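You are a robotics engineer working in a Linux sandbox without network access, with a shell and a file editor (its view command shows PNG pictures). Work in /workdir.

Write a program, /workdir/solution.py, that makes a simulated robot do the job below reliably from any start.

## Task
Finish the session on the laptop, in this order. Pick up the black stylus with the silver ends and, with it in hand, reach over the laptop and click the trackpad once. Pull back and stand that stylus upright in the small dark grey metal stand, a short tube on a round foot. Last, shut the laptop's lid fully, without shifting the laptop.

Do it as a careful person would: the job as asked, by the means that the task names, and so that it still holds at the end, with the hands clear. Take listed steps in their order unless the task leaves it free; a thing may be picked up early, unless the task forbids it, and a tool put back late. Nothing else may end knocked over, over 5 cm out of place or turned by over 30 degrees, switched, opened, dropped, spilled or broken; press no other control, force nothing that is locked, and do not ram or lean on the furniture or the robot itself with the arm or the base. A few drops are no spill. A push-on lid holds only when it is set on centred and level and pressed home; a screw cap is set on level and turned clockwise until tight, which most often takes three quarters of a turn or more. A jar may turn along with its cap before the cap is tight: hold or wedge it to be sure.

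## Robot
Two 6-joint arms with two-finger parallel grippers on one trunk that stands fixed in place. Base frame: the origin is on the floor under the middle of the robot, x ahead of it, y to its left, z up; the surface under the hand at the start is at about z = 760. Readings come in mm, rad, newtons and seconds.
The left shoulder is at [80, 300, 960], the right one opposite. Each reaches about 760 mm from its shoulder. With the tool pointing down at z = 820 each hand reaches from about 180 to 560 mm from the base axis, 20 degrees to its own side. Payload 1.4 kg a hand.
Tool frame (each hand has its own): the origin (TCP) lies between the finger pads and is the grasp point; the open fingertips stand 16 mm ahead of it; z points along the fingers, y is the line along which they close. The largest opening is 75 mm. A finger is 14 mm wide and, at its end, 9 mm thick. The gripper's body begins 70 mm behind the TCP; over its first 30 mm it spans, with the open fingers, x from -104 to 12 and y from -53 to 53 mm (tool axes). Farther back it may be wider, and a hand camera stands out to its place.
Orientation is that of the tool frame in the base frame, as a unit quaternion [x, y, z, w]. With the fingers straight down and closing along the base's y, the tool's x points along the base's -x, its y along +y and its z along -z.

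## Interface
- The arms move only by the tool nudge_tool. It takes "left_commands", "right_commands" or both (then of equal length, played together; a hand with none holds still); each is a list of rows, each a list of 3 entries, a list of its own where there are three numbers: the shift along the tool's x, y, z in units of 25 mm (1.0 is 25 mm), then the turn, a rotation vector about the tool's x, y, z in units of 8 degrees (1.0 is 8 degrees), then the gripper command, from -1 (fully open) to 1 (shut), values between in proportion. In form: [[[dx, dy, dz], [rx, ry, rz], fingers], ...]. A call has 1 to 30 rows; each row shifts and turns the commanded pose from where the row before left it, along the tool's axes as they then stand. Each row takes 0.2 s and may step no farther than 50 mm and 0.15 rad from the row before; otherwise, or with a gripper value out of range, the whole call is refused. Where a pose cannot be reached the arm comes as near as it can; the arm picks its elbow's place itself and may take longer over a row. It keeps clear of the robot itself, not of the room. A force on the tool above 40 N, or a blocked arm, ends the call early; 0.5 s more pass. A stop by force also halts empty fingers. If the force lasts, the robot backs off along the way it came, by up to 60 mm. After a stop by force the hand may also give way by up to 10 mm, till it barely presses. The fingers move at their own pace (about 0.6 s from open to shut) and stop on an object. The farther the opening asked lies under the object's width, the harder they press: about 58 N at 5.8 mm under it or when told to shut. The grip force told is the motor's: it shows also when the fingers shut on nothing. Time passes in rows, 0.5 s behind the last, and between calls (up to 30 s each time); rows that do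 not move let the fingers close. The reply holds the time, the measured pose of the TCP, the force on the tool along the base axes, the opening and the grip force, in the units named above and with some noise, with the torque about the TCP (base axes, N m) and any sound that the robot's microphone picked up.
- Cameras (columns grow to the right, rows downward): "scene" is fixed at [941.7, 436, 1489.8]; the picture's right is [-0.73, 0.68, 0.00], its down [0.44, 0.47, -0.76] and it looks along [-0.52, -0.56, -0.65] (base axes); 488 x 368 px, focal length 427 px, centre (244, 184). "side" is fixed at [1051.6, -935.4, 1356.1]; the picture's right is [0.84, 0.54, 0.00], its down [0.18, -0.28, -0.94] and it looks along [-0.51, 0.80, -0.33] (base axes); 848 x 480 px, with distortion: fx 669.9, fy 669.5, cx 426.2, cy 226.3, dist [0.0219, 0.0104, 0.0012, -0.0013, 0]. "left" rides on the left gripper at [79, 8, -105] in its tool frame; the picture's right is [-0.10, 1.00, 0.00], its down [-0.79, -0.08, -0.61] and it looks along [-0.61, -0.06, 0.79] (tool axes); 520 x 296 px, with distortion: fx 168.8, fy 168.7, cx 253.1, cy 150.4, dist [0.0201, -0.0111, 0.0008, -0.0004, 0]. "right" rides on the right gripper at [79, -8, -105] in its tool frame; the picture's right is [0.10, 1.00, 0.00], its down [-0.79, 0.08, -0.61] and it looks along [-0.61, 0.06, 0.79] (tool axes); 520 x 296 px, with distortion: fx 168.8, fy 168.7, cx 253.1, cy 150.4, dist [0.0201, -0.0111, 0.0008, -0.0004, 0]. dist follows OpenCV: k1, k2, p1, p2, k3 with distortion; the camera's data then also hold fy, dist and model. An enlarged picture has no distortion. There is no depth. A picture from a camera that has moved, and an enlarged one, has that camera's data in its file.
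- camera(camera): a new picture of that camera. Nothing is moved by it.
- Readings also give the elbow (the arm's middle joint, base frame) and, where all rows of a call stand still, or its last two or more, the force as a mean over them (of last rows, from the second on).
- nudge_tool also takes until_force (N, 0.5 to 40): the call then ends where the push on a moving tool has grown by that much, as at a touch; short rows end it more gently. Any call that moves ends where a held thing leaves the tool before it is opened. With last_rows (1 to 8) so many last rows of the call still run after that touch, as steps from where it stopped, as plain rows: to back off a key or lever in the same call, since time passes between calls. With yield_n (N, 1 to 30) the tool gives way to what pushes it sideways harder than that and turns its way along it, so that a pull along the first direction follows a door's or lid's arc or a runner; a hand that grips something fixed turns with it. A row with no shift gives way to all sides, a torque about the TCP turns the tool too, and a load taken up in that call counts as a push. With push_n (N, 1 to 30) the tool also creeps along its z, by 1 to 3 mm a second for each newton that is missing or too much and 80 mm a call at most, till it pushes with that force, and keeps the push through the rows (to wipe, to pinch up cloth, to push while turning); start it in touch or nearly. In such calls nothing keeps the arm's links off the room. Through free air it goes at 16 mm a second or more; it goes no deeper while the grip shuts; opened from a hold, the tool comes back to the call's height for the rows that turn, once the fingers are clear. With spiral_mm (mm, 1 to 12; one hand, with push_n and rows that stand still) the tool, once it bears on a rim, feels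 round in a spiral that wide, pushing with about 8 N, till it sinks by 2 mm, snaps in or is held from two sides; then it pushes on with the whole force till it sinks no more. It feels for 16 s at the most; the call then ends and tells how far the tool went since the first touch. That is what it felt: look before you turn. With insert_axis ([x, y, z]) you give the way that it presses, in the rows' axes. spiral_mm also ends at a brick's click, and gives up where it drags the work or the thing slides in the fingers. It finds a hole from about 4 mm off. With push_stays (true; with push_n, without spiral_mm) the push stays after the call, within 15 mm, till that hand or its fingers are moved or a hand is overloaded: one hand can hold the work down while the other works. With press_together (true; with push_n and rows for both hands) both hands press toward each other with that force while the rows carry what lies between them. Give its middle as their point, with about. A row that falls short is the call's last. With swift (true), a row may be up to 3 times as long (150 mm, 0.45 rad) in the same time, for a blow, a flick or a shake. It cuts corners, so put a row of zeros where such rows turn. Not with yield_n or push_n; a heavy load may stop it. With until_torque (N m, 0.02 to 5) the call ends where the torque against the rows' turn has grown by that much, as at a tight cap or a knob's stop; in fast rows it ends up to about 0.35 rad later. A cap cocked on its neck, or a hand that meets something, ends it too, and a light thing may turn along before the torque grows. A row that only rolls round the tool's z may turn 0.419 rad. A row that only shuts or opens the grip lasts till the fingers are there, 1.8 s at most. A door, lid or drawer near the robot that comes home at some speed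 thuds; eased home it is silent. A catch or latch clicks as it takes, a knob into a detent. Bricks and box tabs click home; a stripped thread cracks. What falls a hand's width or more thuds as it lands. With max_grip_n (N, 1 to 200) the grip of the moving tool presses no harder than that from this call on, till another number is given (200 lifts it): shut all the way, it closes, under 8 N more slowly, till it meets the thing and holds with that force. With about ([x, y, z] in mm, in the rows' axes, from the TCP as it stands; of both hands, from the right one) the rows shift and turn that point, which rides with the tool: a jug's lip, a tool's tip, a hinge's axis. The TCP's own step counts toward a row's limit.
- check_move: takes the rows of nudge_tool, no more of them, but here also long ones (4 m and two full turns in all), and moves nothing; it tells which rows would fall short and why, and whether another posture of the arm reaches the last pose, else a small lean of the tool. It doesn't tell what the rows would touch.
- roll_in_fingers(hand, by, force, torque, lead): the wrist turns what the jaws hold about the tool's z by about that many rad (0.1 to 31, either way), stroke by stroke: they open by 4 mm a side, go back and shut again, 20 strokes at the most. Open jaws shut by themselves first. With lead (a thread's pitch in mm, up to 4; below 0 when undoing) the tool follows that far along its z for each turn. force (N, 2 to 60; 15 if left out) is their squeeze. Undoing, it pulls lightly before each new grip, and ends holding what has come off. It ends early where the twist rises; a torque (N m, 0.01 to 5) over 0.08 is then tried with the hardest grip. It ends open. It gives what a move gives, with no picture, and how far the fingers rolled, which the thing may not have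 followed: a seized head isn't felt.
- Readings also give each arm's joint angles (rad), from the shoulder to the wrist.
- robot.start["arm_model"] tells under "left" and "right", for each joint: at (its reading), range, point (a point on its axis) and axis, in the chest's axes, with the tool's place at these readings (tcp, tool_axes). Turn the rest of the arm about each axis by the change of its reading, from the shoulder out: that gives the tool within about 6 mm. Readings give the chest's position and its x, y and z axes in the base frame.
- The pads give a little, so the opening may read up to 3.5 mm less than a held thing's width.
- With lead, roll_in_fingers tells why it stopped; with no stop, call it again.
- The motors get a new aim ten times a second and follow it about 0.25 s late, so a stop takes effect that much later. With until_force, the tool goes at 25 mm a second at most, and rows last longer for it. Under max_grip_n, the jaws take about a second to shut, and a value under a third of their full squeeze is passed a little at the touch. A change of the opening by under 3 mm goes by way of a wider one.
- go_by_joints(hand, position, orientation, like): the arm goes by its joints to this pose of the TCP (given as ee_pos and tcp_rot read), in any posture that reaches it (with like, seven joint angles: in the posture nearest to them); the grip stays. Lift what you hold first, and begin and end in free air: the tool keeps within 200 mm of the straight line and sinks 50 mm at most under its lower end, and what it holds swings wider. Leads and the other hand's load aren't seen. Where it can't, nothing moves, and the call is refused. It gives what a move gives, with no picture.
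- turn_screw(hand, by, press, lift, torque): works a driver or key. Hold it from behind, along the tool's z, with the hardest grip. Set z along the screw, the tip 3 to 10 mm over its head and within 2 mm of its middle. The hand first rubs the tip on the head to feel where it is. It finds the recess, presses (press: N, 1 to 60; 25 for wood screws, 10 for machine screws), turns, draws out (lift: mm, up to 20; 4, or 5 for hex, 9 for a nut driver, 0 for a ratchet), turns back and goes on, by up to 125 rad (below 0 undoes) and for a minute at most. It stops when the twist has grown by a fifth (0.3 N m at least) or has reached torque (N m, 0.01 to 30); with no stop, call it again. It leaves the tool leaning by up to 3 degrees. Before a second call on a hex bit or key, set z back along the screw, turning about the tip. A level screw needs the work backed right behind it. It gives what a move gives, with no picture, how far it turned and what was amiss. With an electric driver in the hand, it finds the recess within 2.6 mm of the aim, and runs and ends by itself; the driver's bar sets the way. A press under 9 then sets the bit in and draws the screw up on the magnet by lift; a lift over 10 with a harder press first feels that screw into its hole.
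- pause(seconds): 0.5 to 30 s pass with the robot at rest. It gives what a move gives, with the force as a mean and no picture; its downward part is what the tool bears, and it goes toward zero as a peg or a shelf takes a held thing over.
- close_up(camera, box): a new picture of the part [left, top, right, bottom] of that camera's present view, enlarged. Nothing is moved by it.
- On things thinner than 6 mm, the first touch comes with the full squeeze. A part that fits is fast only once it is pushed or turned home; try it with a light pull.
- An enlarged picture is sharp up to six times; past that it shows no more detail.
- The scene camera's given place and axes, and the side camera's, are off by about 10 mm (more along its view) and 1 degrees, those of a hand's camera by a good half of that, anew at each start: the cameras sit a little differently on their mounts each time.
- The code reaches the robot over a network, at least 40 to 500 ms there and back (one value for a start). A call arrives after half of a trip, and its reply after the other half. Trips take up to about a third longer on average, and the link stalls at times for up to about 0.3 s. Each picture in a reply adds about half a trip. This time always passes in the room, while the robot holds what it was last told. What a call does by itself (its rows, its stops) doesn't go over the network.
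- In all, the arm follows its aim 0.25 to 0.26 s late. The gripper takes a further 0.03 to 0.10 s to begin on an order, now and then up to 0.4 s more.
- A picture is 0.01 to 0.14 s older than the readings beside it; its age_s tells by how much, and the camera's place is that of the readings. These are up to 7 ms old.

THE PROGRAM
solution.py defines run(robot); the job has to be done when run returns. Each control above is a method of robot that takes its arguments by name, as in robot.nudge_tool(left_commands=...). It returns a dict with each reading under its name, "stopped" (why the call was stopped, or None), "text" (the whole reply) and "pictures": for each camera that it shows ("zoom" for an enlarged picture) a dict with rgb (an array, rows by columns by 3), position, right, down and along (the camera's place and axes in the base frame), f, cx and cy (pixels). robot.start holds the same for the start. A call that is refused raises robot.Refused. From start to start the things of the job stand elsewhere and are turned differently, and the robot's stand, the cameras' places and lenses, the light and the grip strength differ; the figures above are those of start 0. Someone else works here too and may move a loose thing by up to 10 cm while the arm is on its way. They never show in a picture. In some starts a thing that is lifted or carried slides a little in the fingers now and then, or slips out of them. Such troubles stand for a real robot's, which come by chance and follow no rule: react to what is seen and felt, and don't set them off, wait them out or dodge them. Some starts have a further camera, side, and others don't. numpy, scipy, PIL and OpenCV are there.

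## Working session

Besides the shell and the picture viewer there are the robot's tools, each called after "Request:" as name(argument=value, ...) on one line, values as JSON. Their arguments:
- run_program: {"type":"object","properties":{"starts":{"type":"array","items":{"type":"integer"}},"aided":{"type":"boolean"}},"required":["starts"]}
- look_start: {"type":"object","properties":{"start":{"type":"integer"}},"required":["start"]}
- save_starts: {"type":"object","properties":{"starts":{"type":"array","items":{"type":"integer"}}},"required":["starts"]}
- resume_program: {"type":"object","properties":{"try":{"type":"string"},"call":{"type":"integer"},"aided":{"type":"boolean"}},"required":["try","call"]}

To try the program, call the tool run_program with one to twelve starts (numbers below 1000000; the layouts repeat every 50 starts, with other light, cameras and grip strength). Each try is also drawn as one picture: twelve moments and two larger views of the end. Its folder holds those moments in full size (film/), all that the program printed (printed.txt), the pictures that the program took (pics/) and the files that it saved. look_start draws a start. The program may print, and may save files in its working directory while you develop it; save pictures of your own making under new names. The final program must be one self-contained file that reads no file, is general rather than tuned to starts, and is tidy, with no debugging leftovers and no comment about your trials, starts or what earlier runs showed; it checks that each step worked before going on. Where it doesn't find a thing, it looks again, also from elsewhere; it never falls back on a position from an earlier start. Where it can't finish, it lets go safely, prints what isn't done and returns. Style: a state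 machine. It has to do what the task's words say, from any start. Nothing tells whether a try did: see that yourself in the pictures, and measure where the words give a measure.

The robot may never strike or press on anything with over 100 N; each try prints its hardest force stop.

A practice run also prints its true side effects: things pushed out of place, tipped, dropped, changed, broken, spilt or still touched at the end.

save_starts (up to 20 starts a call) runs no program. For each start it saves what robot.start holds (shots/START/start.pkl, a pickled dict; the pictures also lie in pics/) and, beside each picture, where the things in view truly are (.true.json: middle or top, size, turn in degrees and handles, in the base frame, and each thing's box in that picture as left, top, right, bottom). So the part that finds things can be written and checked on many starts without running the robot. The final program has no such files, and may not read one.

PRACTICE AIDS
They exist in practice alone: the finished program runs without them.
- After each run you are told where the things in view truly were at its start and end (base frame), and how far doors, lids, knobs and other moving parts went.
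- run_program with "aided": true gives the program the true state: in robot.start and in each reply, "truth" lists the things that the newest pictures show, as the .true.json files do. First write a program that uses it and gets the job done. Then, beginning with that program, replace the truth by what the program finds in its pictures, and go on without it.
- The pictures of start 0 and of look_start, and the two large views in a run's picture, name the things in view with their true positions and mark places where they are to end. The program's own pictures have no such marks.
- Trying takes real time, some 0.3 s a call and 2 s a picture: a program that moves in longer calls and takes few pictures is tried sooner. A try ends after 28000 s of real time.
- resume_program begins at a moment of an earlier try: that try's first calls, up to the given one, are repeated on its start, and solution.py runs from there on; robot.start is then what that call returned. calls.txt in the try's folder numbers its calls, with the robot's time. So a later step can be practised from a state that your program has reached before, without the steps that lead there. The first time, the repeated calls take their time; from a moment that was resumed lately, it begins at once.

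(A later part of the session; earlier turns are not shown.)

View /workdir/runs/034_start610474/film.png

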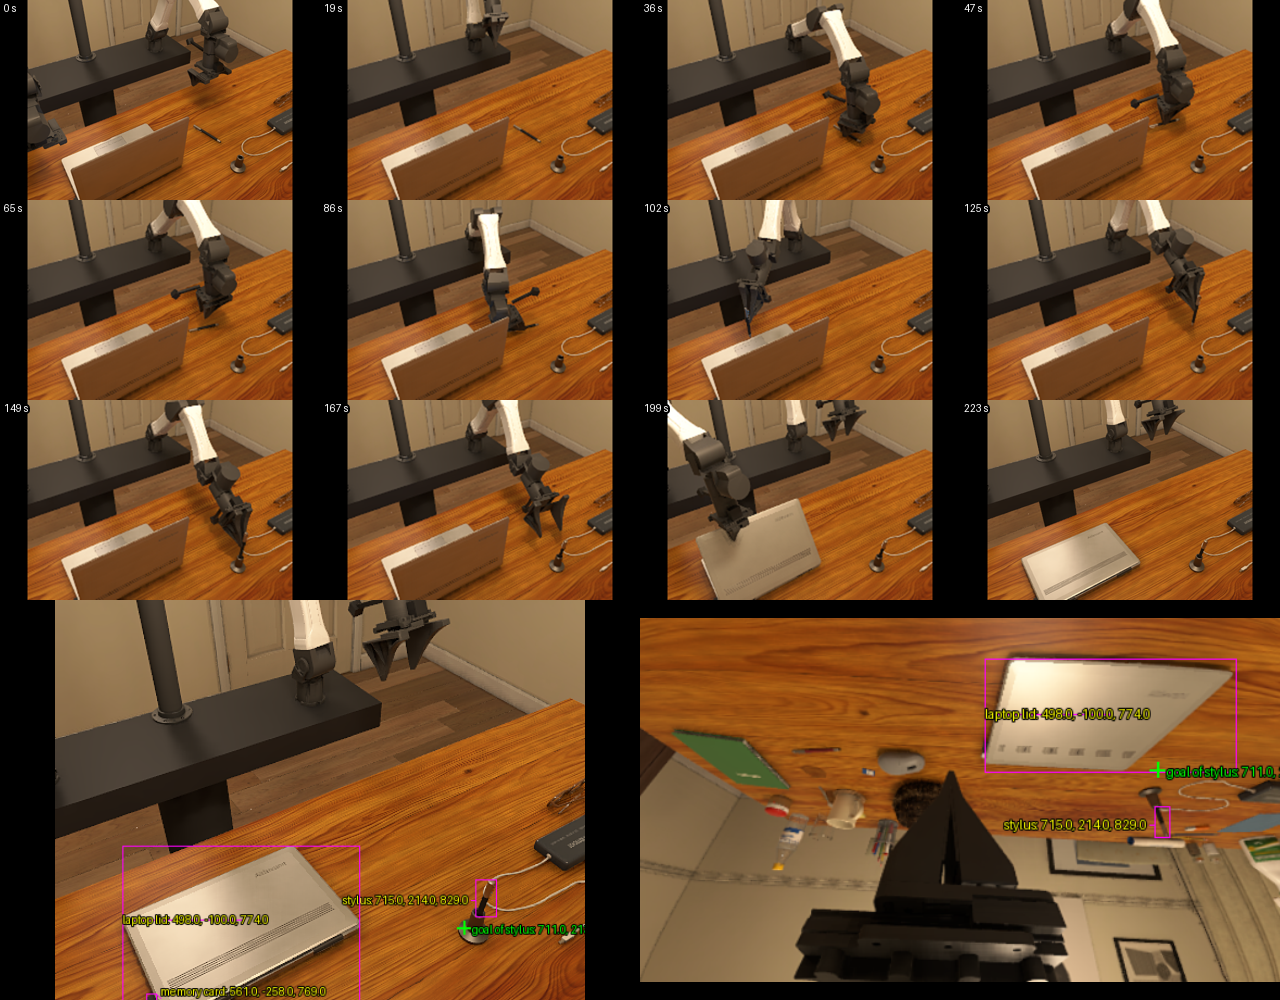

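View /workdir/runs/034_start169491/film.png

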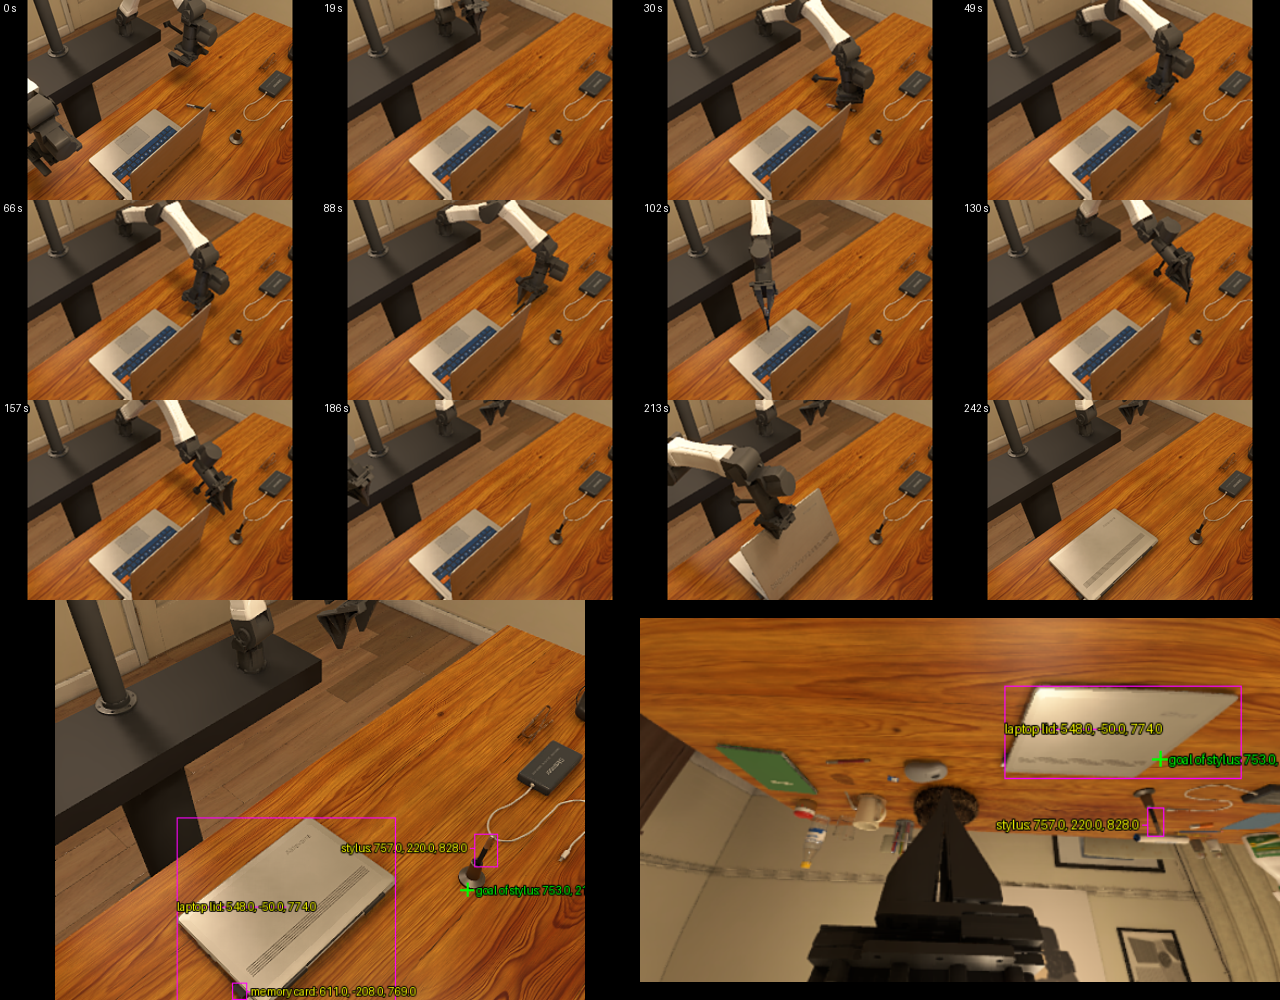

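```bash
cd /workdir && for d in runs/034_*; do cmp solution.py $d/solution.py && echo "$d same"; done; python3 - <<'E'
import tokenize
for t in tokenize.generate_tokens(open('solution.py').readline):
    if t.type==tokenize.COMMENT: print(t.start[0], t.string)
E
sed -n 1,30p solution.py
```

```text
runs/034_start169491 same
runs/034_start189349 same
runs/034_start43612 same
runs/034_start495432 same
runs/034_start519005 same
runs/034_start574069 same
runs/034_start610474 same
runs/034_start644483 same
runs/034_start779713 same
runs/034_start795586 same
runs/034_start844664 same
runs/034_start889848 same
22 # ---------------------------------------------------------------- geometry
94 # ---------------------------------------------------------------- pictures
113 # One channel for each kind of edge; each rises from the thing's inside outward.
296 # ---------------------------------------------------------------- the things
298 # Laptop frame: origin on the table under the hinge's middle, x toward the back.
299 # Lid frame: origin on the hinge, the lid reaches along -x, z points out of its back.
302 # Stylus frame: origin at the tip, z toward the cap.
305 # Stand frame: origin under the middle of the foot, z up.
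307 # Outline of an open finger as the hand's camera sees it, in the tool frame: from, to, outward.
359 # From low down, the ridge round the mouth hides the bore's near rim and the tube's far rim.
515 # Places that lie near each other show the stand from about the same side.
548 # The bore is wider than the stylus, which leans in it.
556 # ---------------------------------------------------------------- the arms
652 # Motion. The joints are soft, so the aim (what they are told) differs from where they are.
720 # Seeing.
777 # ---------------------------------------------------------------- planning
781 # The stylus is pinched PINCH ahead of the TCP and GRIP_PLACE from its tip. For the work the
782 # fingers lean toward the tip, so that the camera clears the table when the stylus is upright.
798 # the stylus was let go in the stand and has not turned up elsewhere
836 # The fingers may come down to whatever the stylus lies on.
975 # ---------------------------------------------------------------- the job
977 # Left-hand viewpoints over the table as (TCP, yaw, pitch in degrees); the right hand's are mirrored.
982 # A state is entered at most this often. A measurement that breaks down counts as a setback too.
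1012 # the stylus's pose in the left tool
1014 # since the stylus was last picked up
1042 # States.
1065 # A stylus that has slipped out may have fallen on the laptop.
1079 # The stylus lies nowhere about, so the stand is looked at again, from other sides.
1099 # Where the second, closer look keeps failing, the first has to do.
1147 # One slow, steady push, for a quick touch can bounce and click twice.
1164 # One flank of the tube will do, for the other may lie against something as dark.
1204 # Little of the laptop shows from here, so in doubt a second survey decides.
1215 # The fingers lie flatter than the lid: they bear down on its edge and drag it.
1276 # Moves.
1327 # After a new search the stand need not be made out from here: its mouth is sighted next.
1369 # Checks and measurements.
1434 # The flanks may be lost against something dark; the border of the silver cone never is.
"""Clicks the laptop's trackpad with the stylus, stands the stylus in its stand and shuts the lid.

The left hand works the stylus and the right hand the lid. The arms' readings are only roughly
true, so each thing is measured in the working hand's own camera just before it is touched, by
fitting its known outline to the edges in the picture. Lengths are in mm, angles in rad, and a
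pose is a 4 x 4 matrix in the base frame.
"""
import itertools
from collections import Counter

import cv2
import numpy as np
from scipy.ndimage import gaussian_filter1d, minimum_filter1d
from scipy.optimize import least_squares
from scipy.spatial.transform import Rotation

TABLE = 760.0
UP = np.array([0.0, 0.0, 1.0])
DEGREE = np.pi / 180


# ---------------------------------------------------------------- geometry

def unit(vector):
    return vector / np.linalg.norm(vector, axis=-1, keepdims=True)


def heading(yaw):
    return np.array([np.cos(yaw), np.sin(yaw), 0.0])
```

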